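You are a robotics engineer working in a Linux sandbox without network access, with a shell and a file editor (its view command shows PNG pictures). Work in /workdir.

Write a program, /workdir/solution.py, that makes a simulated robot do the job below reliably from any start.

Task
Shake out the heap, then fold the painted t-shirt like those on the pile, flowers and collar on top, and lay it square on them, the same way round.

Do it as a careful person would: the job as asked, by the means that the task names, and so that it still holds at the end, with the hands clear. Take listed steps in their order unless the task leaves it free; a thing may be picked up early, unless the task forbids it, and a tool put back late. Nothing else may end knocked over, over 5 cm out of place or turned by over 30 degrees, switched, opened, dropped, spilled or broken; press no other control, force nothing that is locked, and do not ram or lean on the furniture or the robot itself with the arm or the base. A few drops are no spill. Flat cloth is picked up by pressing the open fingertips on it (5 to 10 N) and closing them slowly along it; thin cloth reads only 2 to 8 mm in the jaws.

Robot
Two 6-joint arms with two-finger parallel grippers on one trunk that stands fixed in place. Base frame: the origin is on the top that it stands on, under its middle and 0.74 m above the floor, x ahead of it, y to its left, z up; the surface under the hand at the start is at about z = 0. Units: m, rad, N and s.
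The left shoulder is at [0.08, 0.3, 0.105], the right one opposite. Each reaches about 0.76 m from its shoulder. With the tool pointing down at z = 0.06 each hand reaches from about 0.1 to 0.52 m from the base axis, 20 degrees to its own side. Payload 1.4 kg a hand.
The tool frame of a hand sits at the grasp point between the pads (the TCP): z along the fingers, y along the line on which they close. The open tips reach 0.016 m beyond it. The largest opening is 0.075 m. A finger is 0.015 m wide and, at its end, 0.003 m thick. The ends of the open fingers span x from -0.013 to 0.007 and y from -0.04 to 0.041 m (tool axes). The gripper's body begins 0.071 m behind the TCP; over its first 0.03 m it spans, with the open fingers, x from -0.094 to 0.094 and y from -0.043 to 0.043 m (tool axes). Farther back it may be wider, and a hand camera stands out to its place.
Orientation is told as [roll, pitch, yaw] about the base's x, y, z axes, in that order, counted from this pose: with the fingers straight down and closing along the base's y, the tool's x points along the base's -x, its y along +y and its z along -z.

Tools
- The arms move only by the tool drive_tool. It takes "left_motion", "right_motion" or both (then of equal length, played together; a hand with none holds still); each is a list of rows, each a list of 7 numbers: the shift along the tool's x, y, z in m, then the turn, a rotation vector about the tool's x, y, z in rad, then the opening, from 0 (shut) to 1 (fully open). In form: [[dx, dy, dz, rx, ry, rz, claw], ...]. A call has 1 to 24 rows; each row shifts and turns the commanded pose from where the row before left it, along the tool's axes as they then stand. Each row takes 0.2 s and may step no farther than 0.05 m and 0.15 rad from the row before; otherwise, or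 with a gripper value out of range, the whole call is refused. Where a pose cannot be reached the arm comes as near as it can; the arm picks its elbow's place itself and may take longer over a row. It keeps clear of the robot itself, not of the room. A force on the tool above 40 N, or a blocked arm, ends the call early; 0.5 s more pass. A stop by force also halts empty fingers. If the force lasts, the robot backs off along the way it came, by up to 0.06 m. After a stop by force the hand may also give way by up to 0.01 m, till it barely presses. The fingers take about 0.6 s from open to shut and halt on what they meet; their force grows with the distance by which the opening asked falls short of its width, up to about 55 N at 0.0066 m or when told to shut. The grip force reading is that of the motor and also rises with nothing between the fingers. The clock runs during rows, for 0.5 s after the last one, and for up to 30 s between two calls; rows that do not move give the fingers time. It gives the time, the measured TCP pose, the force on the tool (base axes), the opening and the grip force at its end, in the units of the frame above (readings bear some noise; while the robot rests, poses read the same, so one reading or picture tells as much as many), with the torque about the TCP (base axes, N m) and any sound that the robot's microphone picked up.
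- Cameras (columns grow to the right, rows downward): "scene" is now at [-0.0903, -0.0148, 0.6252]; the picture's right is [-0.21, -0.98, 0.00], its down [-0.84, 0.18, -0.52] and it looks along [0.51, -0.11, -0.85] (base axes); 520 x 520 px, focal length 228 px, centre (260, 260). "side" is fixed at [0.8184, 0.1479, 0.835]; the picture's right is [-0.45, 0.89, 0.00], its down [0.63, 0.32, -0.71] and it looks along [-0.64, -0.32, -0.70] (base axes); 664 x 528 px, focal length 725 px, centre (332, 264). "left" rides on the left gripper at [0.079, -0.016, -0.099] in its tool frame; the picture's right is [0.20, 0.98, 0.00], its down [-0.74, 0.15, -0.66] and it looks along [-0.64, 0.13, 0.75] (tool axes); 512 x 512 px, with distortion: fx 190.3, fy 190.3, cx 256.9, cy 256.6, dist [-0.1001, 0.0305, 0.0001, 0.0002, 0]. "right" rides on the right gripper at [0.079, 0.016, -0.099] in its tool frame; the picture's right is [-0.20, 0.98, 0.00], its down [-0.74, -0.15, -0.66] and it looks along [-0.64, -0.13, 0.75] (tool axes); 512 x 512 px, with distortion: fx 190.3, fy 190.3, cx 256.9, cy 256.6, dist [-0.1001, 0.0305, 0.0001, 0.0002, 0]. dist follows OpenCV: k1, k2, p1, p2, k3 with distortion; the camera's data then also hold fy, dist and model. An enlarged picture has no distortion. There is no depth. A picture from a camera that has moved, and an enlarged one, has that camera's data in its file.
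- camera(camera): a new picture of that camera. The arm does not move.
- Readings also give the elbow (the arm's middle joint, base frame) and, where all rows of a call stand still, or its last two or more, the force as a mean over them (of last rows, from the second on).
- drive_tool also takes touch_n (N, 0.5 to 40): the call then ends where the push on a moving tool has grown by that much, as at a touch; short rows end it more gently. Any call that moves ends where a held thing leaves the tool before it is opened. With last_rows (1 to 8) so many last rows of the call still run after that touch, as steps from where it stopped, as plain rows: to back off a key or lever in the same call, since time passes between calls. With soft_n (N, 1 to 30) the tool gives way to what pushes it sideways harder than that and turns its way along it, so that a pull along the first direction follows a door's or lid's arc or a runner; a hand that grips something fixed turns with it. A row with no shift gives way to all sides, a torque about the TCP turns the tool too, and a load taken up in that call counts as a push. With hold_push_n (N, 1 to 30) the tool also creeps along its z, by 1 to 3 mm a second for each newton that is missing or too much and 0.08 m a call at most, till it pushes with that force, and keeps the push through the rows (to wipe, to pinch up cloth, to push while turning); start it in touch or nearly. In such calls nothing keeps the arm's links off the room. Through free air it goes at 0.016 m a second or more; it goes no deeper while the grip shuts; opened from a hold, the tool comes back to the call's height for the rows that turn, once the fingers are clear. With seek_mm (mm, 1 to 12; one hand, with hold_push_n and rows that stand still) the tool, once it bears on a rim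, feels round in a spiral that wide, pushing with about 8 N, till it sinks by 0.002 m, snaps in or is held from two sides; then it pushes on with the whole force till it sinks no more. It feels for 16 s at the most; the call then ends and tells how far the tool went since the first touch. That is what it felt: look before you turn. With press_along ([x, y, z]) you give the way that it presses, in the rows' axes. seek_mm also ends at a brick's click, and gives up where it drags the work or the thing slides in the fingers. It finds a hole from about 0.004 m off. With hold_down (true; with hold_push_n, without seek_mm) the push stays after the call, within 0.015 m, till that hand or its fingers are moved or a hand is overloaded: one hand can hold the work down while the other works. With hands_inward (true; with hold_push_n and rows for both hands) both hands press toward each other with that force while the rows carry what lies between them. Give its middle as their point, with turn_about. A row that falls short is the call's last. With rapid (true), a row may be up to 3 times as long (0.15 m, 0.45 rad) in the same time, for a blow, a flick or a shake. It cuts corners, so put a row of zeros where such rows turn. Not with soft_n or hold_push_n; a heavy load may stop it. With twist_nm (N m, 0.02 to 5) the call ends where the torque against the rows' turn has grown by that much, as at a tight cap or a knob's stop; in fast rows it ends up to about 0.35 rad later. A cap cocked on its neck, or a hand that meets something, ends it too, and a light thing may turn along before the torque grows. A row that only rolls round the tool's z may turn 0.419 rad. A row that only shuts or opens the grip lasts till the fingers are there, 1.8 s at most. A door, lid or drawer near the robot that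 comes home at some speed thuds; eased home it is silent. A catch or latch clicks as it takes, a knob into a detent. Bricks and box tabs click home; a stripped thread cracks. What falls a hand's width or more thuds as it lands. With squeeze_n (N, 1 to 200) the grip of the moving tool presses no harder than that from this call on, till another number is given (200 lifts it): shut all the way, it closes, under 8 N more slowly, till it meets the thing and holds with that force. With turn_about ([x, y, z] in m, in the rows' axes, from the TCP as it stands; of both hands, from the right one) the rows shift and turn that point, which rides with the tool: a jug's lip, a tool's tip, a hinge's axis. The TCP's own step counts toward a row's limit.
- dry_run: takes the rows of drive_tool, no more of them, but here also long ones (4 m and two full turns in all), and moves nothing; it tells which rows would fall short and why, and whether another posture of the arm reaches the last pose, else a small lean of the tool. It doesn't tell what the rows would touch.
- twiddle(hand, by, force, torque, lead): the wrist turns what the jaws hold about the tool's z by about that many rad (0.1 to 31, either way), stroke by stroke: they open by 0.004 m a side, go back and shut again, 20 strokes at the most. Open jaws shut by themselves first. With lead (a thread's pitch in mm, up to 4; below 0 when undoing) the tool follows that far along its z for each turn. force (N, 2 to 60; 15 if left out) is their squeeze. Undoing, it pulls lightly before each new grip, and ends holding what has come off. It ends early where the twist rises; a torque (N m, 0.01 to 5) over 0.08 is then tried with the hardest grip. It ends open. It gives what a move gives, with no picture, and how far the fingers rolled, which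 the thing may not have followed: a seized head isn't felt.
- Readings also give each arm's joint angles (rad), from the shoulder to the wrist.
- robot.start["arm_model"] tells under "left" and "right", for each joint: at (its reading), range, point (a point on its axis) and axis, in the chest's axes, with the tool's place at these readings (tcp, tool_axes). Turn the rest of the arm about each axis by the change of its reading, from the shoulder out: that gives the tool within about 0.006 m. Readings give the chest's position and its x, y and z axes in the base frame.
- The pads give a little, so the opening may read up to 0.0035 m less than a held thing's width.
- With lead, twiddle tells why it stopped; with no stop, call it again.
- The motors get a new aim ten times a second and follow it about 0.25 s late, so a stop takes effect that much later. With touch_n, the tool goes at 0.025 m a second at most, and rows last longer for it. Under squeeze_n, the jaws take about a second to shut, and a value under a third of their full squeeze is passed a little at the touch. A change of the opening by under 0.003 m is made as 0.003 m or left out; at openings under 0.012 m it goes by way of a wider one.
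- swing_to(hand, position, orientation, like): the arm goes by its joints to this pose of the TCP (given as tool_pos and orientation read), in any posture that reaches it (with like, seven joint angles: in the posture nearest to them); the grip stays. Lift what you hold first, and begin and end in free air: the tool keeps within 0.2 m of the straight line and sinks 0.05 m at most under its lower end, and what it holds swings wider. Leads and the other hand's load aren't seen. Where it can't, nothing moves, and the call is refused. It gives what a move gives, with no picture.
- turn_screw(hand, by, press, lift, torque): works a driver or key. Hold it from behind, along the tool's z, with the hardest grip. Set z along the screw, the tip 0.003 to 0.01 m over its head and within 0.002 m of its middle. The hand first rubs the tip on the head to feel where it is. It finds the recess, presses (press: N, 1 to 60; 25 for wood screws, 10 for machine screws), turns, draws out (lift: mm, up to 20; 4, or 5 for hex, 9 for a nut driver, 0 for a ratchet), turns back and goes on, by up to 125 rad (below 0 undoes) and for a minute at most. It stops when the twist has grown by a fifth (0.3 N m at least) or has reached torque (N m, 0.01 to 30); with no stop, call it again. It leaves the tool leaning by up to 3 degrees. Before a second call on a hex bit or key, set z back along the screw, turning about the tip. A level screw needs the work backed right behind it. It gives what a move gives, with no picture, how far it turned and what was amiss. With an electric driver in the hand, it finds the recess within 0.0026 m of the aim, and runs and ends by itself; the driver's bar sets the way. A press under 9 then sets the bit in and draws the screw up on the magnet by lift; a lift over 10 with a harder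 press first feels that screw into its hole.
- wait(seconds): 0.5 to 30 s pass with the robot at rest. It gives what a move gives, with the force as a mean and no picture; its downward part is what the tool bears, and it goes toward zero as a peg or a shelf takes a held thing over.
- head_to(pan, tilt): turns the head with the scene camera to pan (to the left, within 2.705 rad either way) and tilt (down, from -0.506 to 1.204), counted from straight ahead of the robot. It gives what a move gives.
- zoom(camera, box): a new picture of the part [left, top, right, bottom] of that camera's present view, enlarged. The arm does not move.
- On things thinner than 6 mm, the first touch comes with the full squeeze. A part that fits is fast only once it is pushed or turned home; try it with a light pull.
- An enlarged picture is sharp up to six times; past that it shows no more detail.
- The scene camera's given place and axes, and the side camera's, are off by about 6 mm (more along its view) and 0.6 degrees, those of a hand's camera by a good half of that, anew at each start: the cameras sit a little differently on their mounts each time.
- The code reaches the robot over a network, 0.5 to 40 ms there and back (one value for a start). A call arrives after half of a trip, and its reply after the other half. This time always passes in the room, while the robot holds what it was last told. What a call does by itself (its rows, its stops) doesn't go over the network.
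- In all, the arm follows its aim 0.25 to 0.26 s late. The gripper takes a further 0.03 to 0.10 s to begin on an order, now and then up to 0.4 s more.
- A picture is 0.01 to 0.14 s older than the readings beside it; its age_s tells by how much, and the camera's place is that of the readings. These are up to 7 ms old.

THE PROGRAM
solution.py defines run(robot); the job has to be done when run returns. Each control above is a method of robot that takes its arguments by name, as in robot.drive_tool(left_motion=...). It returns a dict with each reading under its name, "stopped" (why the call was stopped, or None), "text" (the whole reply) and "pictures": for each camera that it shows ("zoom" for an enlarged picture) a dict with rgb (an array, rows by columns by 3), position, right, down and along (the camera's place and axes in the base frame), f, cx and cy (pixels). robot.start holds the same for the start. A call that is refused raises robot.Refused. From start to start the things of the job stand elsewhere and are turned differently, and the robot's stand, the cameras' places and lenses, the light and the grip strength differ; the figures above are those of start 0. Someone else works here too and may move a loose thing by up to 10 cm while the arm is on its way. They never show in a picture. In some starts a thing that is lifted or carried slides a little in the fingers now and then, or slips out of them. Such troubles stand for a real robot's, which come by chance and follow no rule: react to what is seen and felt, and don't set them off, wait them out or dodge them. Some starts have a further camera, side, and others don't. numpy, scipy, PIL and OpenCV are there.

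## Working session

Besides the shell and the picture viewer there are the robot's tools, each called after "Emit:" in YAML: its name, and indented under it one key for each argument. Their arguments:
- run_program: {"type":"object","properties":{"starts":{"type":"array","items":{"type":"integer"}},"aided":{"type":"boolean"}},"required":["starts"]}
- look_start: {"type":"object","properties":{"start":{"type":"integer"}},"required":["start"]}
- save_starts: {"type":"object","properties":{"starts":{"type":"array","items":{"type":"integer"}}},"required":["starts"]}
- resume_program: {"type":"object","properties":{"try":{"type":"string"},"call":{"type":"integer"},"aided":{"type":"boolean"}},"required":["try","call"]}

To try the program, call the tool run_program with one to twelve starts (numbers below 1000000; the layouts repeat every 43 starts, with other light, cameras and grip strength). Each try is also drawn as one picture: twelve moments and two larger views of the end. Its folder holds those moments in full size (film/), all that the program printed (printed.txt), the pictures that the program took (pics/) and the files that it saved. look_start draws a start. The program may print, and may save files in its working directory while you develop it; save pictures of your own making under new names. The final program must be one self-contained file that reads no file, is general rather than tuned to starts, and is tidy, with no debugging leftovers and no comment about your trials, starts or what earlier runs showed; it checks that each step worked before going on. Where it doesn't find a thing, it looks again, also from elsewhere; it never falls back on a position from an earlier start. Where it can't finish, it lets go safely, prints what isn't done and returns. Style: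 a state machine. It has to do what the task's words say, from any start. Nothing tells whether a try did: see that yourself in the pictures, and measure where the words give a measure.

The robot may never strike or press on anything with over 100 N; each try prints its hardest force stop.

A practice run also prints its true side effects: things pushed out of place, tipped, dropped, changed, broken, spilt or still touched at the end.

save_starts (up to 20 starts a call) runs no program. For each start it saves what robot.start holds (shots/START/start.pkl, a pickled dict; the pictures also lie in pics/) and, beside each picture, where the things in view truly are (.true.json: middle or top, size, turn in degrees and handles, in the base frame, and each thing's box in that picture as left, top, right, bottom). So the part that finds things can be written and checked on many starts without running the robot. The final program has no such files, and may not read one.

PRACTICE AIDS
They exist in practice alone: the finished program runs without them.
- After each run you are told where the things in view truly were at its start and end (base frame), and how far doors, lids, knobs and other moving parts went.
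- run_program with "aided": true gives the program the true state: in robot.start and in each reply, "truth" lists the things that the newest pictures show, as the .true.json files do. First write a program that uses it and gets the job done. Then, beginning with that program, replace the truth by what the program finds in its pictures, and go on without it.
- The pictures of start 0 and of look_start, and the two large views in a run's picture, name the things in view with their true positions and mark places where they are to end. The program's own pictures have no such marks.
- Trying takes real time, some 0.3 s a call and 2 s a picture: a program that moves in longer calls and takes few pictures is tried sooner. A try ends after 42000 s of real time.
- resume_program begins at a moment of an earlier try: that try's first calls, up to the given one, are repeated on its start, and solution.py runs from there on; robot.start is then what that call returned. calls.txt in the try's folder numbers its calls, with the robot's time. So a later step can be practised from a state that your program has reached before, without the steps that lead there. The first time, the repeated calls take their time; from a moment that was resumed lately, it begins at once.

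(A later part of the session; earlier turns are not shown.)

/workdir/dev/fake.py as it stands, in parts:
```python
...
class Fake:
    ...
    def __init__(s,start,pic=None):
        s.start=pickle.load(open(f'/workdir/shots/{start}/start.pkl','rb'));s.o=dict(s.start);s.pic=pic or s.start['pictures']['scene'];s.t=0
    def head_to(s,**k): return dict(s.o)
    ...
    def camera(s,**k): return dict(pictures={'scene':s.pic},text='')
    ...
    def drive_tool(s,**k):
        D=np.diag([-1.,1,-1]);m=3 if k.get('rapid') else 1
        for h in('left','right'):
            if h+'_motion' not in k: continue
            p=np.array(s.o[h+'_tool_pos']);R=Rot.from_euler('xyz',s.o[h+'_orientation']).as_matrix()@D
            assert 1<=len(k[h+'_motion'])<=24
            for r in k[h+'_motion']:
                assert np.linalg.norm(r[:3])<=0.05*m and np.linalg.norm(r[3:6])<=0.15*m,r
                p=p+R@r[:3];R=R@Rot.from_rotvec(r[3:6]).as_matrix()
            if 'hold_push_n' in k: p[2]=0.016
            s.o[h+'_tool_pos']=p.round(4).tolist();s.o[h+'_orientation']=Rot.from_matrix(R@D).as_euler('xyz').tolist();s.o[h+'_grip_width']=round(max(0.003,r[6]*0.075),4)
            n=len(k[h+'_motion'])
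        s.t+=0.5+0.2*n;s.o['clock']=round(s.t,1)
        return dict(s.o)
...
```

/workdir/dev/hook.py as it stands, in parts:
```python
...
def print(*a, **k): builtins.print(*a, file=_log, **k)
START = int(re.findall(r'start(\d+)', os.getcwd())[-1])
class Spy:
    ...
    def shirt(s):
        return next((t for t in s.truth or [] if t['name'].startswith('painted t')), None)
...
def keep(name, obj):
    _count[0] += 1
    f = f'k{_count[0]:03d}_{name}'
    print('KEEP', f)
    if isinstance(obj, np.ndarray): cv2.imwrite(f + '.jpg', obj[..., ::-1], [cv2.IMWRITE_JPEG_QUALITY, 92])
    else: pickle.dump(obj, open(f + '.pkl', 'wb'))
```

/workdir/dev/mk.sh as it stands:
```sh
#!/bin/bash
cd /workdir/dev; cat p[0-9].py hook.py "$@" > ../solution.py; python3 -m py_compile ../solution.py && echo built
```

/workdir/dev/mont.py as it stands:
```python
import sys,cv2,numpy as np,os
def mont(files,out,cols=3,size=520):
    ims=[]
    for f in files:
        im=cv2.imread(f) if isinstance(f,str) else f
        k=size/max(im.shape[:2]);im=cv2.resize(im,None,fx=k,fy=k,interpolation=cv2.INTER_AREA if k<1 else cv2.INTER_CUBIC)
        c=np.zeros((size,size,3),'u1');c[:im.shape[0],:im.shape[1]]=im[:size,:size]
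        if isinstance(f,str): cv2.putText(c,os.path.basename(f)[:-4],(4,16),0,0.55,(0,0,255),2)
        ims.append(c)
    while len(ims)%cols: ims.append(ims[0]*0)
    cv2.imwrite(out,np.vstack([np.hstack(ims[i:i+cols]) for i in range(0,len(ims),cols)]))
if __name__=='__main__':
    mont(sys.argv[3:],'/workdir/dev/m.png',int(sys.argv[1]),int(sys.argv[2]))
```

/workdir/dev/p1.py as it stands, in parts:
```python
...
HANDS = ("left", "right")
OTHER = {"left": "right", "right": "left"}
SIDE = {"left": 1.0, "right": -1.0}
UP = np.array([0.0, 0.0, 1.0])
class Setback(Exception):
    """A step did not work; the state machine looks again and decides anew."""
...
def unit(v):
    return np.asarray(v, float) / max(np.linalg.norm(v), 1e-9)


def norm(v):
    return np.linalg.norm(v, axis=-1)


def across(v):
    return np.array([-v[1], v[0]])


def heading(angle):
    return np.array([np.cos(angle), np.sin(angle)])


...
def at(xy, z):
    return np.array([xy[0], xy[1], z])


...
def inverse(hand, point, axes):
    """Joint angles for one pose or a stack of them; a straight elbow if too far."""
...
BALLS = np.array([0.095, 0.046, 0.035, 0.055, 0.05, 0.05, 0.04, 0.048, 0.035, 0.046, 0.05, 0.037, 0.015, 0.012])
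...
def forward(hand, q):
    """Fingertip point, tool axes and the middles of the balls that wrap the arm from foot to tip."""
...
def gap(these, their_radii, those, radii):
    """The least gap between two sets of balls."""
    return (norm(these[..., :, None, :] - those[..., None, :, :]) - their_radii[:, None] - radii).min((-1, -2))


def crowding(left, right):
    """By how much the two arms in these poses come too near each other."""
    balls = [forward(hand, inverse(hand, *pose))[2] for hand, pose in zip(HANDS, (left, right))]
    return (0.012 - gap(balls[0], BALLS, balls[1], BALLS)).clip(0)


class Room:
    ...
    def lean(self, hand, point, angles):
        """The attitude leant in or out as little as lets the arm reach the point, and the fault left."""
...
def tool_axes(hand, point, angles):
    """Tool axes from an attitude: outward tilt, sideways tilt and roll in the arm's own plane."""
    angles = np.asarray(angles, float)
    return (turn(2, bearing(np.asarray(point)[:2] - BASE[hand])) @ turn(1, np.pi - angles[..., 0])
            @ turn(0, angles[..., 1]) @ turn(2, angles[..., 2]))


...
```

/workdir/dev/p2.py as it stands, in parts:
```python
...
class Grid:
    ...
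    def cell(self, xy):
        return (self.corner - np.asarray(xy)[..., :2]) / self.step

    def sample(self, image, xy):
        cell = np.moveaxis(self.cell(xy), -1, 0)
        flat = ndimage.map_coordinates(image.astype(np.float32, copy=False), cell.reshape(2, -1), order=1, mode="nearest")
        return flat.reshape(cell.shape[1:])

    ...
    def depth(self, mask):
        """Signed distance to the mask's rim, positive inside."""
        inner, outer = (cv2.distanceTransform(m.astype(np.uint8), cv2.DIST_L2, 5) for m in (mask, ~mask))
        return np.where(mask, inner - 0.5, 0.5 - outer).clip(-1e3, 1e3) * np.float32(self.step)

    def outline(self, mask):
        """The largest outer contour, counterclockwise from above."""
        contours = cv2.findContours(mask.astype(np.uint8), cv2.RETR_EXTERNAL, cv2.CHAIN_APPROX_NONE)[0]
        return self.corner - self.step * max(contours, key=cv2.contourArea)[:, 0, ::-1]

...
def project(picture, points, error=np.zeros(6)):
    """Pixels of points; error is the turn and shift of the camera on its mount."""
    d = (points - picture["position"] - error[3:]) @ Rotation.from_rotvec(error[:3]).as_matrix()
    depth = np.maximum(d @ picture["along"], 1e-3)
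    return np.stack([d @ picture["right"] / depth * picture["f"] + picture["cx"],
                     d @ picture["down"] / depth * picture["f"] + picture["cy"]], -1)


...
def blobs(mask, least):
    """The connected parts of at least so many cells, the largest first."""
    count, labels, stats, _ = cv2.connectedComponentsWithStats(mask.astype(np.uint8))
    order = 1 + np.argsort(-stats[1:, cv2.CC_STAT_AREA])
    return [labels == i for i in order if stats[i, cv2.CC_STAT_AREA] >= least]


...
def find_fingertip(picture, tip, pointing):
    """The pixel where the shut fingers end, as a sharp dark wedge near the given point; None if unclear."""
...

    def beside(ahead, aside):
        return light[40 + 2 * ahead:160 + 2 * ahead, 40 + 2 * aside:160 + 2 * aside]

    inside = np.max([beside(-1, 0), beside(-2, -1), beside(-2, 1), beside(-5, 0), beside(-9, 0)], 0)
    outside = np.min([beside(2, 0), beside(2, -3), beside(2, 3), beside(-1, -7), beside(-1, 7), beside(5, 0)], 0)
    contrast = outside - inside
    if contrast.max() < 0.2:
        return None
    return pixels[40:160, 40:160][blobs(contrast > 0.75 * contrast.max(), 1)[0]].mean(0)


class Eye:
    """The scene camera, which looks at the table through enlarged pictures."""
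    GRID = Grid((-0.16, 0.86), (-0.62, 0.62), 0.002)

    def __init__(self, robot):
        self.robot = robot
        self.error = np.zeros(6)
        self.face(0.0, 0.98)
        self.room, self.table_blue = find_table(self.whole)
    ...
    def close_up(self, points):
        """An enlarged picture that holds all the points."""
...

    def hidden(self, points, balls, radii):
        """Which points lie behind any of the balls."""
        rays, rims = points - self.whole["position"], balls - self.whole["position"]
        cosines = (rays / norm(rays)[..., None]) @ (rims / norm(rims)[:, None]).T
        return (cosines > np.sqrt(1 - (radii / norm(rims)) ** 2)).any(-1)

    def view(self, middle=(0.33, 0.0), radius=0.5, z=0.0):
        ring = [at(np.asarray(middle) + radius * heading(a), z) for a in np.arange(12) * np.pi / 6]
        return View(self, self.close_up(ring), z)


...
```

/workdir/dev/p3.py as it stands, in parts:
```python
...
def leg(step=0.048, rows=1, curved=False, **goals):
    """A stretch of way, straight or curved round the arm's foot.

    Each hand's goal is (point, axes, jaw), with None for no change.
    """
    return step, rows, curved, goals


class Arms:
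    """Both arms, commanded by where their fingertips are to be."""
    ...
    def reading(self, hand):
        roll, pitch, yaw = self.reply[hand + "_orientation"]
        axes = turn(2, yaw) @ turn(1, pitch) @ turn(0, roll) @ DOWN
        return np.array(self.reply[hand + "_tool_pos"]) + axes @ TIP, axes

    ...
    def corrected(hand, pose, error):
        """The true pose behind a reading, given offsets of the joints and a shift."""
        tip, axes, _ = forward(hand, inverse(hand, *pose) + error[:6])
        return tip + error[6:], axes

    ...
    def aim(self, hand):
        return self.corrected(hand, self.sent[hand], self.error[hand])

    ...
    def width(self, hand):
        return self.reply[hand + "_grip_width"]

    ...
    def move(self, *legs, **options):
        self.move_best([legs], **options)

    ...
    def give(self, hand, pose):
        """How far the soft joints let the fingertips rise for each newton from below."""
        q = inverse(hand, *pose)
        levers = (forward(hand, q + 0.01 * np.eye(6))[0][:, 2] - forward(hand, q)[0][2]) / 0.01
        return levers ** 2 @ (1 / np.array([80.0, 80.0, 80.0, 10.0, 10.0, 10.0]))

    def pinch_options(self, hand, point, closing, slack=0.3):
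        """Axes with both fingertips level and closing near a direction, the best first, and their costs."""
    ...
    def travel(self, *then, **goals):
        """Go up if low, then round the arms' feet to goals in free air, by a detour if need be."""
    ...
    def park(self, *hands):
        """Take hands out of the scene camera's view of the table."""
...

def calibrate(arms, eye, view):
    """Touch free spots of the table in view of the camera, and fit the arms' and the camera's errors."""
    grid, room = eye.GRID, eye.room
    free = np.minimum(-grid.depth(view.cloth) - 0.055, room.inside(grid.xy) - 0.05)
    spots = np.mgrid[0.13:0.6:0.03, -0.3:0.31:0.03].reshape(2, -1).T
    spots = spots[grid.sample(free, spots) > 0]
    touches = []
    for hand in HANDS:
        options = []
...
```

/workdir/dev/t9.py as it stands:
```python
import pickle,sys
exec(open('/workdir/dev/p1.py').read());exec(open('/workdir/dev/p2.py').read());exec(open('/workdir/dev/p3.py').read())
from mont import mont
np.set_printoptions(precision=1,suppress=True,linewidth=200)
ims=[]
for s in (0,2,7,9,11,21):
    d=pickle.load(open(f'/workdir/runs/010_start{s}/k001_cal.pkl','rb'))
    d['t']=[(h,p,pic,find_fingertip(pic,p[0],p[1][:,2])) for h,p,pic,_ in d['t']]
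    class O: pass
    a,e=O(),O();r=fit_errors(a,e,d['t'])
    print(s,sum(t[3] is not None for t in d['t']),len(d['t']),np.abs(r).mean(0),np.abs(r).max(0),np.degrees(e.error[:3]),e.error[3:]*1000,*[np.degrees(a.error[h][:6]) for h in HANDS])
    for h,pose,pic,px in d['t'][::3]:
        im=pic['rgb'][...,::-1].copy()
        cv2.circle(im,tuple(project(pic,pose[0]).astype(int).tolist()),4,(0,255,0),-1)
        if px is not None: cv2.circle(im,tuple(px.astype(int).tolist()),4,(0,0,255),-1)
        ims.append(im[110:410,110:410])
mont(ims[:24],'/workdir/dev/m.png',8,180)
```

View /workdir/dev/m.png

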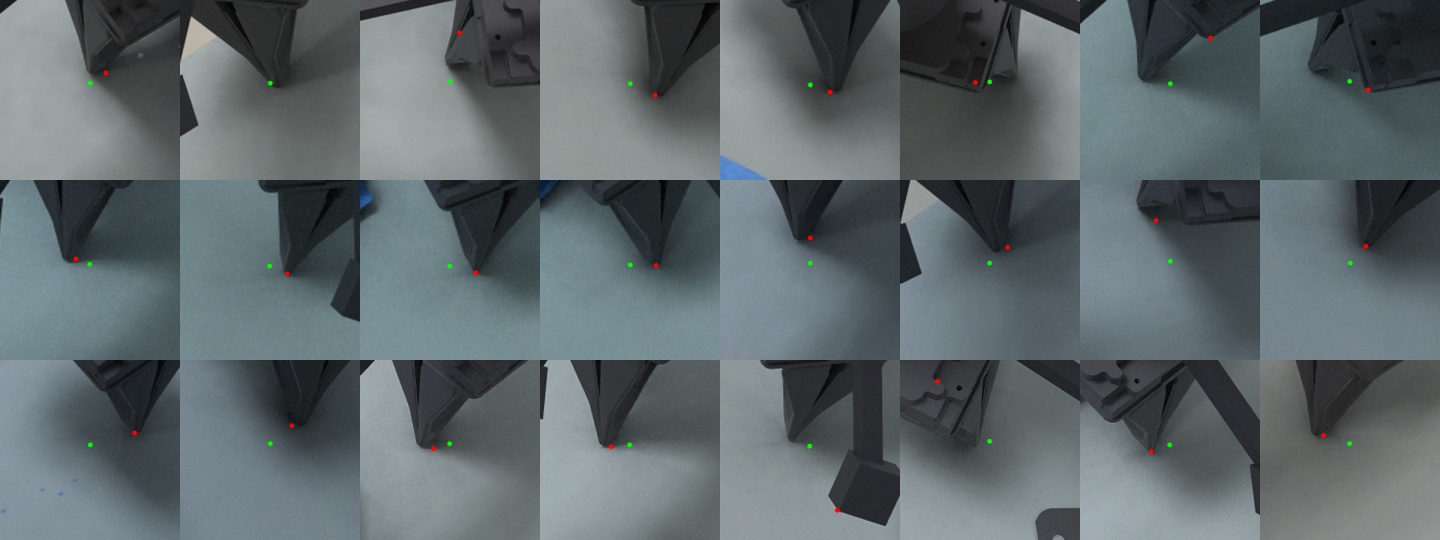

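```bash
cd /workdir/dev; python3 - <<'E'
s=open('p2.py').read()
a=s.index('    def beside(ahead');b=s.index('class Eye')
s=s[:a]+'''    def beside(ahead, aside):
        return light[44 + 2 * ahead:156 + 2 * ahead, 44 + 2 * aside:156 + 2 * aside]

    inside = np.max([beside(-1, 0), beside(-3, -1), beside(-3, 1), beside(-6, 0), beside(-12, 0), beside(-20, 0)], 0)
    ahead = np.min([beside(2, 0), beside(2, -4), beside(2, 4), beside(6, 0)], 0)
    flanks = np.min([beside(-2, -10), beside(-2, 10), beside(-7, -14), beside(-7, 14)], 0)
    contrast = np.minimum(ahead, flanks + 0.1) - inside
    if contrast.max() < 0.22:
        return None
    row, col = 44 + np.array(np.unravel_index(contrast.argmax(), contrast.shape))
    slope = np.gradient(light[row - 8:row - 3].mean(0))
    edges = col - 24 + np.argmin(slope[col - 24:col]), col + np.argmax(slope[col:col + 24])
    return pixels[row, sum(edges) // 2] if 8 < edges[1] - edges[0] < 30 else None


'''+s[b:]
open('p2.py','w').write(s)
s=open('t9.py').read()
s=s.replace("    for h,pose,pic,px in d['t'][::3]:","    if s in(2,11): print(np.c_[[t[1][0][:2]*1000 for t in d['t']],r][[t[3] is not None for t in d['t']]])\n    for h,pose,pic,px in d['t'][1::3]:")
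open('t9.py','w').write(s)
E
python3 t9.py
```

```text
0 7 16 [0.6 1.8 1.5] [ 6.6 14.   3.4] [0.1 0.1 0.7] [-1.2  4.5  0.1] [ 0.8  0.2  0.4  1.4 -1.6  0.2] [ 0.5  0.4  0.5 -1.5  2.9 -0.4]
2 7 16 [0.6 0.7 1.5] [3.4 4.9 4.2] [ 0.1  0.5 -0.1] [ 2.3 -0.3 -1.8] [ 1.9  1.2 -0.5  1.5  0.6 -0.1] [-0.7  0.2  0.1  2.4 -0.3  0. ]
[[ 251.4  301.1    0.4    0.3   -0.4]
 [ 519.1  -30.6    1.8    4.9   -0.3]
 [ 371.8   88.7   -3.4   -3.9   -2.7]
 [ 577.9 -210.2    0.2   -0.5   -1.4]
 [ 250.2 -299.6    0.    -0.1   -0.1]
 [ 400.4 -178.9   -1.6    0.7   -1.6]
 [ 189.6 -148.4    1.5   -0.6    0.9]]
7 8 16 [0.3 0.6 1.4] [1.6 4.1 2.9] [0.4 0.6 0.3] [-13.1   2.9   4.8] [ 0.2  0.6 -0.   3.2 -1.9  0.3] [-0.1  0.6  0.2  1.7  0.2 -0. ]
9 8 13 [0.5 2.  1. ] [ 2.5 21.8  2.1] [-0.1  0.4 -0.1] [ 3.8 -2.7 -2.2] [ 0.7  0.4 -0.1  0.4  1.4 -0.3] [ 0.6 -0.3  0.4 -0.8 -0.  -0. ]
11 10 16 [0.5 0.5 0.8] [1.6 1.8 2.4] [-0.1  0.4  0.3] [-14.2  -2.3   8.7] [ 0.3  0.5  0.   3.5  1.4 -0.2] [ 0.1  0.1  0.2  3.7  1.1 -0.2]
[[ 310.1   -1.4   -0.4   -0.9    0.2]
 [ 577.8  209.3    0.1   -1.4   -2.4]
 [ 311.1  270.    -1.1    0.9   -0. ]
 [ 127.5 -150.2    1.6    0.3    2.4]
 [ 431.4  119.1    1.3    1.1   -1.6]
 [ 428.9 -120.6   -1.2    0.6    0.3]
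 [ 309.7    2.     0.1   -1.    -0.6]
 [ 431.7 -300.3    0.5   -0.7    0.3]
 [ 221.4 -209.5    0.6    1.8    0.5]
 [ 371.5 -149.5   -1.4   -0.2   -0.5]]
21 9 16 [1.7 0.9 1.8] [18.8  7.5  3.9] [ 0.2  0.7 -0.4] [  6.2  -0.3 -10.9] [ 0.2  0.7 -0.7 -1.   0.3 -0. ] [-1.   0.5 -0.5  0.7 -2.4  0.3]
```

View /workdir/dev/m.png

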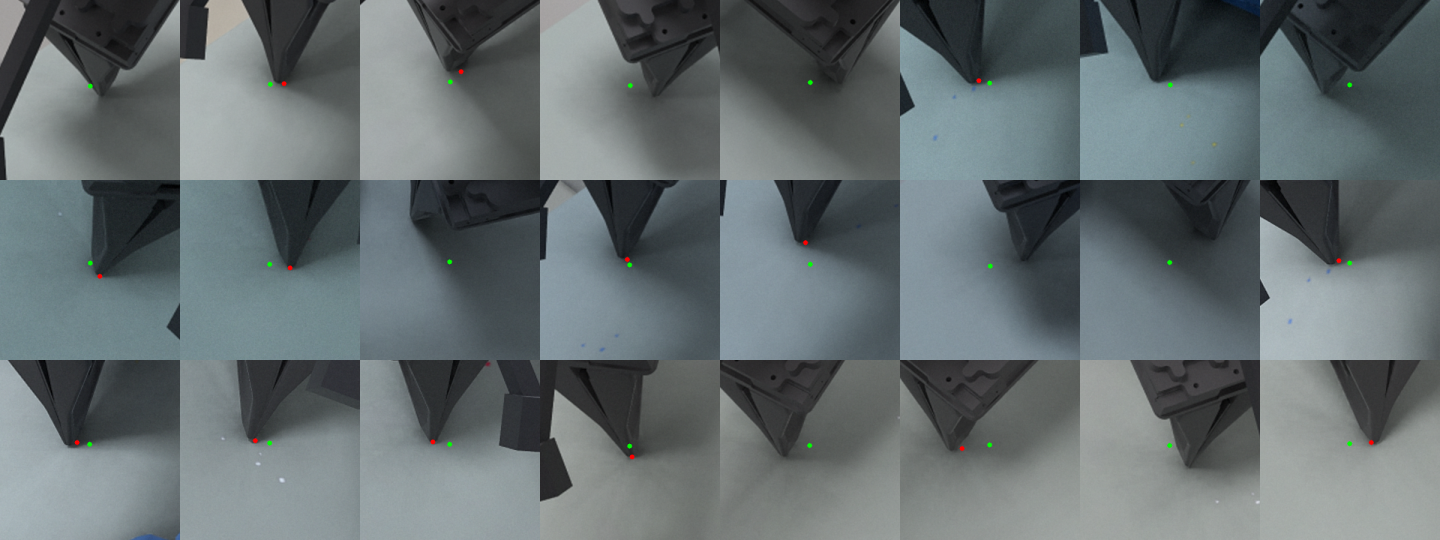

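```bash
cd /workdir/dev; python3 - <<'E'
s=open('p1.py').read()
s=s.replace("return (0.012 - gap(balls[0]","return (0.03 - gap(balls[0]")
open('p1.py','w').write(s)
s=open('p2.py').read()
a=s.index('    def hidden(');b=s.index('    def view(')
s=s[:a]+'''    def uncovered(self, points, balls, radii):
        """By what angle points stand clear of the balls in the picture."""
        rays, rims = points - self.whole["position"], balls - self.whole["position"]
        cosines = (rays / norm(rays)[..., None]) @ (rims / norm(rims)[:, None]).T
        return (np.arccos(cosines.clip(-1, 1)) - radii / norm(rims)).min(-1)

'''+s[b:]
open('p2.py','w').write(s)
s=open('p3.py').read()
a=s.index('def calibrate(')
s=s[:a]+'''def calibrate(arms, eye):
    """Show the fingertips over free spots of the table, touch them, and fit the arms' and the camera's errors."""
    grid, room = eye.GRID, eye.room
    sights, touches = [], []
    for hand in HANDS:
        options = []
        for xy in np.mgrid[0.16:0.6:0.035, -0.3:0.31:0.035].reshape(2, -1).T:
            point = at(xy, 0.04)
            angles, fault = room.lean(hand, point, np.zeros(3))
            if fault > 0 or abs(angles[0]) > 0.5 or room.inside(xy) < 0.05:
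                continue
            axes = tool_axes(hand, point, angles + np.outer([-0.9, -0.45, 0, 0.45, 0.9], UP))
            poses = {hand: (point, axes), OTHER[hand]: arms.aim(OTHER[hand])}
            faults = room.fault(hand, point, axes) + room.fault(hand, at(xy, 0), axes) + crowding(poses["left"], poses["right"])
            radii = BALLS + 0.035 * (np.arange(14) == 10) + 0.015 * (np.arange(14) == 12)
            margins = [min(eye.uncovered(point, np.delete(balls, [11, 13], 0), np.delete(radii, [11, 13])),
                           eye.uncovered(point, arms.balls(OTHER[hand]), BALLS))
                       for balls in forward(hand, inverse(hand, point, axes))[2]] - 100 * faults
            if margins.max() > 0.02:
                options.append((point, axes[margins.argmax()]))
        tried, wanted = [], len(sights) + 6
        while len(sights) < wanted and len(tried) < 9:
            free = -grid.depth(eye.view().cloth)
            options = [(point, axes) for point, axes in options if grid.sample(free, point) > 0.05]
            if not options:
                break
            apart = [min([norm(point - t) for t in tried], default=-norm(point - [0.3, 0, 0])) for point, _ in options]
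            point, axes = options.pop(int(np.argmax(apart)))
            tried.append(point)
            try:
                arms.travel(leg(0.03, **{hand: (point, None, None)}), **{hand: (at(point, 0.1), axes, 0.0)})
                pose = arms.reading(hand)
                picture = eye.close_up([pose[0] + 0.07 * at(heading(k * np.pi / 2), 0) for k in range(4)])
                pixel = find_fingertip(picture, pose[0], pose[1][:, 2])
                if pixel is not None:
                    sights.append((hand, pose, picture, pixel))
                arms.move(leg(0.008, **{hand: (at(point, -0.008 - 4 * arms.give(hand, pose)), None, None)}))
                touches.append((hand, arms.reading(hand)))
            except Setback:
                continue
        arms.park(hand)
    fit_errors(arms, eye, sights, touches)
    return sights, touches


def fit_errors(arms, eye, sights, touches):
    spread = np.array([0.01] * 3 + [0.006] * 3 + ([0.015, 0.015, 0.02, 0.04, 0.04, 0.03] + [0.003] * 3) * 2)

    def misfit(x):
        errors = dict(zip(HANDS, x[6:].reshape(2, 9)))
        gaps = [Arms.corrected(hand, pose, errors[hand])[0][2] for hand, pose in touches]
        for hand, pose, picture, pixel in sights:
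            point, _ = Arms.corrected(hand, pose, errors[hand])
            gaps += list((project(picture, point, x[:6]) - pixel) * norm(point - picture["position"]) / picture["f"])
        return np.array(gaps) / 0.002

    def soft(x):
        gaps = misfit(x * spread)
        return np.r_[gaps / (1 + (gaps / 2.5) ** 2) ** 0.35, x]

    x = least_squares(soft, np.zeros(24), max_nfev=12).x * spread
    eye.error = x[:6]
    arms.error = dict(zip(HANDS, x[6:].reshape(2, 9)))
    return misfit(x) * 2
'''
open('p3.py','w').write(s)
E
cat > p4.py <<'E'


# ---------------------------------------------------------- handling cloth

def pinch(arms, grips, opening=0.04, force=7.0):
    """Pinch cloth at (point, axes) with each hand given; True if all hold some."""
    def each(height, jaw=None):
        return {hand: (point + height * UP, None, jaw) for hand, (point, _) in grips.items()}

    arms.travel(leg(0.03, **each(0.035)), **{hand: (point + 0.1 * UP, axes, opening) for hand, (point, axes) in grips.items()})
    lag = {hand: at(point - arms.pose(hand)[0], 0) for hand, (point, _) in grips.items()}
    pressed = {hand: (point + lag[hand] - (0.004 + force * arms.give(hand, (point, axes))) * UP, None, None)
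               for hand, (point, axes) in grips.items()}
    arms.move(leg(0.015, **{hand: (point + lag[hand] + 0.005 * UP, None, None) for hand, (point, _) in grips.items()}),
              leg(rows=3, **pressed), leg(rows=1, **pressed),
              leg(rows=8, **{hand: (None, None, 0.0) for hand in grips}), leg(rows=2, **pressed))
    print('pinched', {h: (arms.pose(h)[0] - grips[h][0]) * 1000 for h in grips})
    arms.move(leg(0.03, **each(0.05)))
    return all(arms.width(hand) > 0.001 for hand in grips)


def release(arms, hands):
    arms.move(leg(rows=2, **{hand: (None, None, 0.035) for hand in hands}), leg(**{hand: (None, None, None) for hand in hands}),
              leg(0.03, **{hand: (arms.aim(hand)[0] + 0.07 * UP, None, None) for hand in hands}))
E
cat > e3.py <<'E'
def setup(robot):
    eye=Eye(robot);arms=Arms(robot,eye.room)
    arms.park()
    s,t=calibrate(arms,eye)
    r=fit_errors(arms,eye,s,t)
    print('CAL',len(s),len(t),r.round(1),np.degrees(eye.error[:3]),eye.error[3:]*1000,*[np.degrees(arms.error[h][:6]) for h in HANDS])
    pickle.dump(dict(err=eye.error,aerr=arms.error,tb=eye.table_blue,room=vars(eye.room),whole=eye.whole),open('cal.pkl','wb'))
    return eye,arms
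def look(robot,eye,name,pts=()):
    v=eye.view();t=robot.shirt()
    im=v.rgb.copy()
    if t:
        for i,c in enumerate(t['own_corners']+[t['neck']]): cv2.circle(im,tuple(eye.GRID.cell(c)[::-1].astype(int).tolist()),3,[(255,0,0),(255,0,0),(0,255,0),(0,255,0),(255,255,255)][i],-1)
        print('TRUTH',name,t['own_corners'],t['neck'],t['lies_open'],t['top_z'])
    keep(name,im);keep(name,dict(pic=v.picture,truth=robot.truth))
    return v
def shirt_part(v,pile):
    g=v.grid
    m=v.cloth&(norm(g.xy-pile[:2])>0.0)
    parts=[p for p in blobs(m,150) if not g.sample(p,pile)>0.5] or blobs(m&(norm(g.xy-pile[:2])>0.17),150)
    return parts[0]
def tip(g,mask,u,inset=0.022):
    o=g.outline(mask);p=o[np.argmax(o@u)]
    near=g.xy[mask&(norm(g.xy-p)<0.05)]
    d=unit(near.mean(0)-p)
    return p+inset*d,d
def grip(arms,hand,p,d):
    ax,c=arms.pinch_options(hand,at(p,0),across(d) if START%2 else d,0.6)
    return at(p,0),ax[0]
def radial(h,p,tilt=0.0): return tool_axes(h,p,[tilt,0,0])
def rope(arms,hand,p0,p1):
    top=at(p0,0.5)
    arms.move(leg(0.07,**{hand:(at(arms.aim(hand)[0],0.25)*0.5+at(p0,0.25)*0.5,None,None)}),leg(0.07,**{hand:(top,radial(hand,top,1.2),None)}),
        *[l for k in range(2) for l in (leg(0.14,**{hand:(top-0.1*UP,None,None)}),leg(0.14,**{hand:(top,None,None)}))],leg(rows=2,**{hand:(None,None,None)}))
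    mid=at(p0+0.4*(p1-p0),0.2)
    arms.move(leg(0.06,**{hand:(mid,radial(hand,mid,0.5),None)}),leg(0.06,**{hand:(at(p1,0.025),radial(hand,p1),None)}))
    release(arms,[hand]);arms.park()
def spread(robot,eye,arms,c0,c1,name):
    P=[arms.aim(h)[0] for h in HANDS];sep=norm(P[0]-P[1])
    def both(c,z,sep,tilt=None):
        out={}
        for h in HANDS:
            p=at(np.asarray(c)+[0,SIDE[h]*sep/2],z);out[h]=(p,None if tilt is None else radial(h,p,tilt),None)
        return out
    arms.move(leg(0.07,**both((c0+(P[0]+P[1])[:2]/2)/2,0.2,sep)),leg(0.07,**both(c0,0.42,sep,1.1)))
    for k in range(6):
        got=norm(arms.pose('left')[0]-arms.pose('right')[0]);print('sep',round(sep,3),round(got,3))
        if sep-got>0.022: break
        sep+=0.04;arms.move(leg(**both(c0,0.42,sep)))
    sep=got
    keep(name+'_hang',robot.camera(camera='scene')['pictures']['scene']['rgb'])
    arms.move(*[l for k in range(2) for l in (leg(0.14,**both(c0,0.33,sep-0.02)),leg(0.14,**both(c0,0.45,sep)))],leg(rows=2,**both(c0,0.45,sep)))
    keep(name+'_hang2',robot.camera(camera='scene')['pictures']['scene']['rgb'])
    arms.move(leg(0.06,**both(c0+0.45*(c1-c0),0.17,sep,0.5)),leg(0.05,**both(c1,0.025,sep,0.0)))
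    release(arms,HANDS);arms.park()
def run(robot):
    robot=Spy(robot)
    eye,arms=setup(robot);g=eye.GRID
    pile=np.array(next(t for t in robot.start['truth'] if t['name'].startswith('folded'))['centre'])
    h0=pile[1]>0
    x=0.25 if h0 else 0.22
    def attempt(name,choose):
        for k in range(3):
            v=look(robot,eye,name);m=shirt_part(v,pile)
            if pinch(arms,choose(m)): return
            print('MISS');release(arms,HANDS);arms.park()
        raise Setback('no grip')
    try:
        attempt('heap',lambda m:{'left':grip(arms,'left',*tip(g,m,unit([1,1])))})
        rope(arms,'left',np.array([x,-0.12]),np.array([x,0.28]))
        attempt('rope1',lambda m:{'right':grip(arms,'right',*tip(g,m,unit([0,-1])))})
        rope(arms,'right',np.array([x,0.2]),np.array([x+0.03,-0.25]))
        attempt('rope2',lambda m:{h:grip(arms,h,*tip(g,m,unit([0,SIDE[h]]))) for h in HANDS})
        spread(robot,eye,arms,np.array([0.45,-0.0]),np.array([0.2,0.03]),'s1')
        look(robot,eye,'diag')
    except Setback as e: print('SETBACK',e)
E
./mk.sh e3.py; python3 - <<'E'
s=open('/workdir/dev/fake.py').read()
s=s.replace("s.o=dict(s.start);","s.start['truth']=__import__('json').load(open(f'/workdir/shots/{start}/pics/000_scene.true.json'))['things'];s.o=dict(s.start);")
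s=s.replace("if 'hold_push_n' in k: p[2]=0.016","")
s=s.replace("s.o[h+'_tool_pos']=p.round(4).tolist();","s.cmd[h]=p.copy();p[2]=max(p[2],0.016);s.o[h+'_tool_pos']=p.round(4).tolist();")
s=s.replace("p=np.array(s.o[h+'_tool_pos']);","p=np.array(s.cmd.get(h,s.o[h+'_tool_pos']));").replace(";s.t=0",";s.t=0;s.cmd={}")
open('/workdir/dev/fake.py','w').write(s)
E
for s in 0 2 7 9; do python3 fake.py $s; grep -v '^  \[\|KEEP\|TRUTH' /tmp/fake_start$s/log.txt | cut -c1-100|tail -4; done
```

```text
built
sep 0.275 0.275
sep 0.315 0.315
sep 0.355 0.355
sep 0.395 0.395
sep 0.25 0.25
sep 0.29 0.29
sep 0.33 0.33
sep 0.37 0.37
CAL 0 17 [ 0.  -0.   0.  -0.1  0.   0.  -0.   0.   0.   0.  -0.   0.  -0.  -0.  -0.  -0.  -0. ] [0. 
pinched {'left': array([-0.06 ,  0.048,  0.027])}
pinched {'right': array([-0.015,  0.062, -0.   ])}
SETBACK the arms have no clear way
CAL 0 18 [ 0.   0.  -0.   0.   0.   0.  -0.1  0.   0.  -0.2  0.3  0.2  0.2 -0.3 -0.2 -0.1 -0.1  0.4]
pinched {'left': array([-0.063, -0.067, -0.003])}
pinched {'right': array([-0.058,  0.006, -0.205])}
SETBACK the arms have no clear way
```

Emit:
run_program:
  starts: [0,2,3,7,9,16]
  aided: true

```text
start 0: the program ran to its end; ended at 125 s after 80 calls; force stops 0; side effects: painted tee is still touched; picture: runs/011_start0/film.png
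truly, at the start (base frame, m): painted t-shirt middle [0.298, -0.049, 0.028], its own corners (two of the hem, then the upper outer ends) [[0.298, 0.017, 0.002], [0.222, -0.035, 0.002], [0.205, -0.071, 0.001], [0.365, 0.016, 0.001]], the middle of its top edge [0.305, -0.15, 0.002], 20% lying open; folded blue t-shirt middle [0.589, -0.306, 0.031], turned 146.0 degrees; folded blue t-shirt middle [0.591, -0.314, 0.01], turned 143.0 degrees
truly, at the end (base frame, m): painted t-shirt middle [0.266, -0.016, 0.014], its own corners (two of the hem, then the upper outer ends) [[0.337, -0.031, 0.002], [0.262, -0.206, 0.016], [0.389, -0.164, 0.001], [0.203, 0.251, 0.028]], the middle of its top edge [0.354, 0.074, 0.002], 49% lying open; folded blue t-shirt middle [0.589, -0.306, 0.031], turned 146.0 degrees; folded blue t-shirt middle [0.591, -0.314, 0.01], turned 143.0 degrees

start 2: the program ran to its end; ended at 74 s after 60 calls; force stops 0; side effects: painted tee is still touched; picture: runs/011_start2/film.png
truly, at the start (base frame, m): painted t-shirt middle [0.194, 0.111, 0.028], its own corners (two of the hem, then the upper outer ends) [[0.149, 0.063, 0.002], [0.24, 0.049, 0.002], [0.278, 0.064, 0.001], [0.101, 0.109, 0.001]], the middle of its top edge [0.258, 0.19, 0.002], 20% lying open; folded blue t-shirt middle [0.542, 0.139, 0.031], turned 162.0 degrees; folded blue t-shirt middle [0.546, 0.131, 0.01], turned 159.0 degrees; pink painted ornament middle [0.412, -0.405, 0.56], turned -110.0 degrees
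truly, at the end (base frame, m): painted t-shirt middle [0.195, 0.114, 0.025], its own corners (two of the hem, then the upper outer ends) [[0.15, 0.063, 0.002], [0.241, 0.05, 0.002], [0.279, 0.065, 0.001], [0.101, 0.109, 0.001]], the middle of its top edge [0.26, 0.192, 0.01], 20% lying open; folded blue t-shirt middle [0.542, 0.139, 0.031], turned 162.0 degrees; folded blue t-shirt middle [0.546, 0.131, 0.01], turned 159.0 degrees; pink painted ornament middle [0.412, -0.405, 0.56], turned -110.0 degrees

start 3: the program ran to its end; ended at 70 s after 59 calls; force stops 0; side effects: none; picture: runs/011_start3/film.png
truly, at the start (base frame, m): painted t-shirt middle [0.213, 0.117, 0.028], its own corners (two of the hem, then the upper outer ends) [[0.278, 0.118, 0.002], [0.225, 0.193, 0.002], [0.188, 0.21, 0.001], [0.279, 0.051, 0.001]], the middle of its top edge [0.111, 0.108, 0.002], 20% lying open; folded blue t-shirt middle [0.558, 0.186, 0.031], turned 147.0 degrees; folded blue t-shirt middle [0.56, 0.178, 0.01], turned 145.0 degrees
truly, at the end (base frame, m): painted t-shirt middle [0.213, 0.117, 0.028], its own corners (two of the hem, then the upper outer ends) [[0.278, 0.118, 0.002], [0.225, 0.193, 0.002], [0.188, 0.21, 0.001], [0.279, 0.051, 0.001]], the middle of its top edge [0.111, 0.108, 0.002], 20% lying open; folded blue t-shirt middle [0.558, 0.186, 0.031], turned 147.0 degrees; folded blue t-shirt middle [0.56, 0.178, 0.01], turned 145.0 degrees; pink painted ornament middle [0.412, -0.405, 0.56], turned -110.0 degrees

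start 7: the program ran to its end; ended at 140 s after 90 calls; force stops 0; side effects: none; picture: runs/011_start7/film.png
truly, at the start (base frame, m): painted t-shirt middle [0.254, -0.009, 0.027], its own corners (two of the hem, then the upper outer ends) [[0.245, -0.003, 0.001], [0.27, -0.056, 0.001], [0.286, -0.092, 0.002], [0.216, 0.075, 0.001]], the middle of its top edge [0.234, -0.114, 0.003], 24% lying open; folded blue t-shirt middle [0.487, -0.223, 0.031], turned 110.0 degrees; folded blue t-shirt middle [0.484, -0.231, 0.01], turned 108.0 degrees
truly, at the end (base frame, m): painted t-shirt middle [0.27, 0.006, 0.018], its own corners (two of the hem, then the upper outer ends) [[0.221, 0.218, 0.013], [0.343, 0.129, 0.002], [0.303, -0.172, 0.001], [0.354, -0.017, 0.001]], the middle of its top edge [0.191, -0.138, 0.007], 33% lying open; folded blue t-shirt middle [0.485, -0.23, 0.01], turned 108.0 degrees; folded blue t-shirt middle [0.489, -0.223, 0.031], turned 110.0 degrees

start 9: the program ran to its end; ended at 136 s after 75 calls; force stops 0; side effects: painted tee is still touched; picture: runs/011_start9/film.png
truly, at the start (base frame, m): painted t-shirt middle [0.186, 0.112, 0.027], its own corners (two of the hem, then the upper outer ends) [[0.179, 0.104, 0.001], [0.234, 0.123, 0.001], [0.273, 0.135, 0.002], [0.099, 0.084, 0.001]], the middle of its top edge [0.289, 0.08, 0.003], 24% lying open; folded blue t-shirt middle [0.496, 0.227, 0.031], turned 166.0 degrees; folded blue t-shirt middle [0.5, 0.221, 0.01], turned 164.0 degrees
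truly, at the end (base frame, m): painted t-shirt middle [0.378, -0.021, 0.126], its own corners (two of the hem, then the upper outer ends) [[0.332, 0.051, 0.128], [0.392, 0.221, 0.231], [0.317, 0.082, 0.001], [0.374, -0.251, 0.196]], the middle of its top edge [0.407, -0.124, 0.015], 32% lying open; folded blue t-shirt middle [0.496, 0.227, 0.031], turned 166.0 degrees; folded blue t-shirt middle [0.5, 0.221, 0.01], turned 164.0 degrees; pink painted ornament middle [0.412, -0.405, 0.56], turned -110.0 degrees; teal painted ornament middle [0.522, -0.405, 0.59], turned 180.0 degrees

start 16: the program ran to its end; ended at 142 s after 86 calls; force stops 0; side effects: painted tee is still touched; picture: runs/011_start16/film.png
truly, at the start (base frame, m): painted t-shirt middle [0.273, -0.037, 0.027], its own corners (two of the hem, then the upper outer ends) [[0.282, -0.041, 0.001], [0.247, 0.005, 0.001], [0.223, 0.038, 0.002], [0.327, -0.111, 0.001]], the middle of its top edge [0.27, 0.07, 0.003], 24% lying open; folded blue t-shirt middle [0.535, -0.264, 0.031], turned 153.0 degrees; folded blue t-shirt middle [0.538, -0.272, 0.01], turned 150.0 degrees
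truly, at the end (base frame, m): painted t-shirt middle [0.266, -0.077, 0.037], its own corners (two of the hem, then the upper outer ends) [[0.295, -0.236, 0.14], [0.3, -0.24, 0.14], [0.336, 0.017, 0.009], [0.291, 0.042, 0.001]], the middle of its top edge [0.21, 0.103, 0.002], 32% lying open; folded blue t-shirt middle [0.535, -0.264, 0.031], turned 153.0 degrees; folded blue t-shirt middle [0.538, -0.272, 0.01], turned 150.0 degrees
```

```bash
cd /workdir/runs; for s in 0 2 3 7 9 16; do echo == $s; grep '^CAL\|!!\|pinched\|MISS\|SETB\|^sep' 011_start$s/log.txt | cut -c1-250; done; sed -n '/^CAL/,$p' 011_start7/log.txt | grep '^  \[' | cut -c1-150 | head -24; python3 ../dev/mont.py 4 380 011_start7/k*.jpg 011_start9/k*.jpg 011_start0/k*.jpg
```

```text
== 0
CAL 12 12 [-0.3  0.4 -0.3 -0.1 -0.   0.4  0.5 -0.1 -0.2 -0.1 -0.1 -0.  -0.4  0.7 -0.3 -1.2  0.5  1.   0.7  1.6 -0.3 -0.1 -0.6 -2.   5.2  2.1 -0.4 -0.6  1.   0.4 -0.1 -1.3 -1.1 -0.1 -1.3 -0.2] [0.169 0.09  0.025] [ 0.929  2.216 -2.522] [-0.17  -0.127 
pinched {'left': array([-3.769, -1.52 ,  3.255])}
pinched {'right': array([-0.902, 11.248,  4.199])}
pinched {'left': array([ -1.663, -11.205,   5.23 ]), 'right': array([0.713, 9.455, 1.721])}
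sep 0.388 0.382
sep 0.428 0.414
sep 0.468 0.438
  [80 drive_tool wall 21 dt 3.0 t 125.2] L [0.2086, 0.2427, 0.0466] F[0.6, -0.9, 0.7] w 0.0026 R [0.2101, -0.1741, 0.0452] F[-0.4, -1.6, 0.0] w 0.0042 !! ["left hand out of reach, approached as far as the arm can: row 12 (row 12: the arm would meet t
SETBACK a hand fell short
== 2
CAL 12 13 [ 1.6  0.5 -0.4 -0.4 -0.1 -0.5 -0.1  1.6 -0.9  0.9 -0.4 -0.3 -0.7  0.5 -1.4  1.  -0.1 -0.6  0.2  1.   1.4 -1.7  0.4  0.7  0.1 -0.4 -1.4  0.2 -1.  -0.1  0.1 -1.3  0.6  0.4  1.7  0.1 -0. ] [-0.18   0.337  0.407] [-3.383  0.039 -4.013] [-0.468
  [60 drive_tool wall 46 dt 4.5 t 73.5] L [0.2662, 0.1681, 0.0217] F[-0.3, -0.4, 1.2] w 0.009 !! ['stopped in row 13 (left hand): the held thing left the tool; the commanded pose is now the measured one']
SETBACK stopped in row 13 (left hand): the held thing left the tool; the commanded pose is now the measured one
== 3
CAL 12 13 [ 1.2  0.1 -0.7 -0.6 -0.7  0.7  1.7 -0.8  0.1 -0.1 -0.5 -0.6 -0.1  0.5  0.8 -0.5 -0.6 -0.3 -0.1  0.1  0.8 -0.5  0.4  0.6 -0.7 -0.1 -1.6 -0.8  1.   1.1  0.6 -0.2  0.   0.8  0.5 -0.6 -0.7] [0.227 0.131 0.085] [-5.751  2.459  1.712] [ 0.327  0
SETBACK the arms have no clear way
== 7
CAL 12 14 [ 0.   1.2 -0.4  0.2 -0.6 -0.4 -0.3  0.4  3.2 -0.8  0.1 -0.2 -0.5 -0.3 -0.   1.5 -1.  -0.3  1.   1.7  1.1 -5.9  0.4 -0.9 -0.9  0.1  0.8 -0.2  4.4  1.2 -0.3  0.1 -2.1  0.6 -0.2  0.3 -1.8 -1.1] [ 0.352  0.602 -0.153] [-10.414   3.334   1.839]
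pinched {'left': array([-0.042,  2.118,  1.8  ])}
pinched {'right': array([-5.067,  1.753,  4.995])}
pinched {'left': array([-3.565,  2.022,  4.927]), 'right': array([-5.729,  2.138,  2.634])}
sep 0.349 0.336
sep 0.389 0.362
== 9
CAL 12 12 [ 1.5  0.3 -1.   0.2 -0.4 -0.5  1.7 -0.7  1.8 -1.7 -0.9  0.4  0.5 -1.2  0.2 -0.2 -0.6  1.6  0.9 -0.2  0.8  0.3 -0.7  0.3 -0.7 -2.4 -0.5  0.1 -0.1 -0.3 -0.7  1.   0.5 -0.3  0.6  0.9] [-0.228  0.111  0.029] [-0.334 -2.174 -0.518] [ 0.409  0.5
pinched {'left': array([ 0.521, -4.267,  2.559])}
pinched {'right': array([0.245, 0.076, 0.505])}
pinched {'left': array([-1.901, -0.246,  1.25 ]), 'right': array([-8.085,  2.53 ,  0.96 ])}
  [75 drive_tool wall 15 dt 2.1 t 135.8] L [0.3878, 0.2044, 0.2418] F[3.1, -0.7, 2.2] w 0.0029 R [0.3878, -0.239, 0.2117] F[0.4, 0.4, -3.2] w 0.0046 !! ['the right forearm leant on something, up to 43 N', 'hardest press of base, trunk or arm so far: 
SETBACK stopped in row 8 (right hand): the arm was blocked; the commanded pose is now the measured one
== 16
CAL 12 15 [ 0.5  0.1 -0.3 -0.1 -0.3  0.1  0.6  0.4 -0.3  0.3 -1.7  0.2 -0.   0.2 -0.  -1.2 -0.5  0.7 -0.5  0.   0.3 -0.   0.9 -0.6 -0.4  1.   0.2  0.8  0.   0.3  0.9  0.3 -1.2 -1.9 -0.4  0.8 -0.1 -0.9  0.7] [ 0.309 -0.024 -0.035] [ 1.83   2.806 -1.40
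pinched {'left': array([-3.618, -6.142,  4.68 ])}
pinched {'right': array([-3.225, 10.528,  4.763])}
pinched {'left': array([ -2.591, -12.439,   4.782]), 'right': array([ 2.828, 11.288,  3.809])}
  [86 drive_tool wall 11 dt 1.5 t 142.5] L [0.2769, 0.1576, 0.1566] F[0.0, 0.2, -0.4] w 0.0 R [0.304, -0.2427, 0.1565] F[-0.3, 0.3, -1.5] w 0.0056 !! ['stopped in row 3 (left hand): the held thing left the tool; the commanded pose is now the measured
SETBACK stopped in row 3 (left hand): the held thing left the tool; the commanded pose is now the measured one
  [63 drive_tool wall 4 dt 5.0 t 73.0] L [0.3348, 0.0397, 0.054] F[0.4, -0.2, 1.0] w 0.0399
  [64 drive_tool wall 79 dt 9.8 t 82.8] L [0.334, 0.0416, 0.0182] F[-2.2, 0.2, 10.8] w 0.0024
  [65 drive_tool wall 8 dt 1.1 t 83.9] L [0.3339, 0.0414, 0.0614] F[-0.5, 0.4, -2.2] w 0.0022
  [66 drive_tool wall 23 dt 3.6 t 87.5] L [0.2105, -0.1093, 0.5076] F[-0.6, 3.8, -5.0] w 0.002
  [67 drive_tool wall 21 dt 2.7 t 90.2] L [0.2307, 0.2756, 0.0416] F[-0.7, -0.9, 0.8] w 0.002
  [68 drive_tool wall 11 dt 2.1 t 92.3] L [0.2282, 0.2756, 0.1073] F[-0.1, 0.5, -1.6] w 0.035
  [69 drive_tool wall 1 dt 1.7 t 94.0] L [0.1456, 0.5079, 0.1053] F[-0.3, -3.4, -1.2] w 0.035
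  [71 drive_tool wall 4 dt 3.0 t 97.0] R [0.2382, 0.023, 0.0567] F[1.0, 1.5, 1.4] w 0.0405
  [72 drive_tool wall 48 dt 4.8 t 101.8] R [0.2349, 0.023, 0.0218] F[-0.7, -0.2, 10.6] w 0.0037
  [73 drive_tool wall 12 dt 1.1 t 102.9] R [0.2371, 0.0221, 0.0624] F[0.8, 1.6, -0.3] w 0.0037
  [74 drive_tool wall 38 dt 4.1 t 107.0] R [0.2117, 0.191, 0.5104] F[-0.1, 0.6, 0.4] w 0.0037
  [75 drive_tool wall 24 dt 3.0 t 110.0] R [0.2634, -0.2412, 0.0441] F[-0.3, 0.4, 0.9] w 0.0036
  [76 drive_tool wall 15 dt 2.1 t 112.1] R [0.2613, -0.2424, 0.1105] F[-1.0, -0.4, -1.1] w 0.0347
  [77 drive_tool wall 1 dt 1.6 t 113.7] R [0.1453, -0.5109, 0.1086] F[-1.5, 2.4, -0.7] w 0.0347
  [79 drive_tool wall 3 dt 3.2 t 116.9] L [0.2298, 0.0668, 0.0521] F[0.2, -0.6, 1.3] w 0.041 R [0.2804, -0.2587, 0.0548] F[0.1, -0.1, 2.2] w 0.0406
  [80 drive_tool wall 91 dt 9.0 t 125.9] L [0.2259, 0.0693, 0.0206] F[-2.4, -2.0, 14.7] w 0.0061 R [0.2732, -0.2584, 0.019] F[-1.8, 1.5, 12.4] w 0.004
  [81 drive_tool wall 16 dt 1.6 t 127.5] L [0.2298, 0.0676, 0.0626] F[-0.2, 0.5, -0.8] w 0.0048 R [0.2765, -0.2582, 0.0649] F[-0.2, -0.1, -1.3] w 0.00
  [82 drive_tool wall 21 dt 2.4 t 129.9] L [0.4369, 0.1661, 0.4347] F[-2.6, -0.9, -4.8] w 0.0043 R [0.437, -0.167, 0.4374] F[0.3, 1.7, 1.4] w 0.0044
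  [83 drive_tool wall 6 dt 0.7 t 130.6] L [0.4399, 0.1793, 0.4328] F[-1.1, -3.7, -3.2] w 0.0043 R [0.4398, -0.1803, 0.4339] F[0.6, 2.5, 0.7] w 0.0044
  [85 drive_tool wall 20 dt 2.5 t 133.1] L [0.4386, 0.1709, 0.4688] F[0.5, -0.4, 1.5] w 0.0043 R [0.4366, -0.1742, 0.4693] F[0.8, 2.7, 1.7] w 0.0044
  [87 drive_tool wall 22 dt 3.1 t 136.2] L [0.2095, 0.2016, 0.0417] F[2.1, 0.1, 1.8] w 0.0043 R [0.208, -0.1352, 0.0456] F[-0.8, 0.5, 0.0] w 0.0044
  [88 drive_tool wall 13 dt 2.1 t 138.3] L [0.2068, 0.2042, 0.1059] F[-1.7, 1.1, -2.6] w 0.0352 R [0.2063, -0.1387, 0.1095] F[-0.9, -1.8, -2.0] w 0.03
  [89 drive_tool wall 1 dt 2.0 t 140.3] L [0.1453, 0.5068, 0.1052] F[-1.6, -2.6, -2.3] w 0.0352 R [0.1468, -0.5131, 0.1083] F[-1.4, 0.5, 0.0] w 0.0354
```

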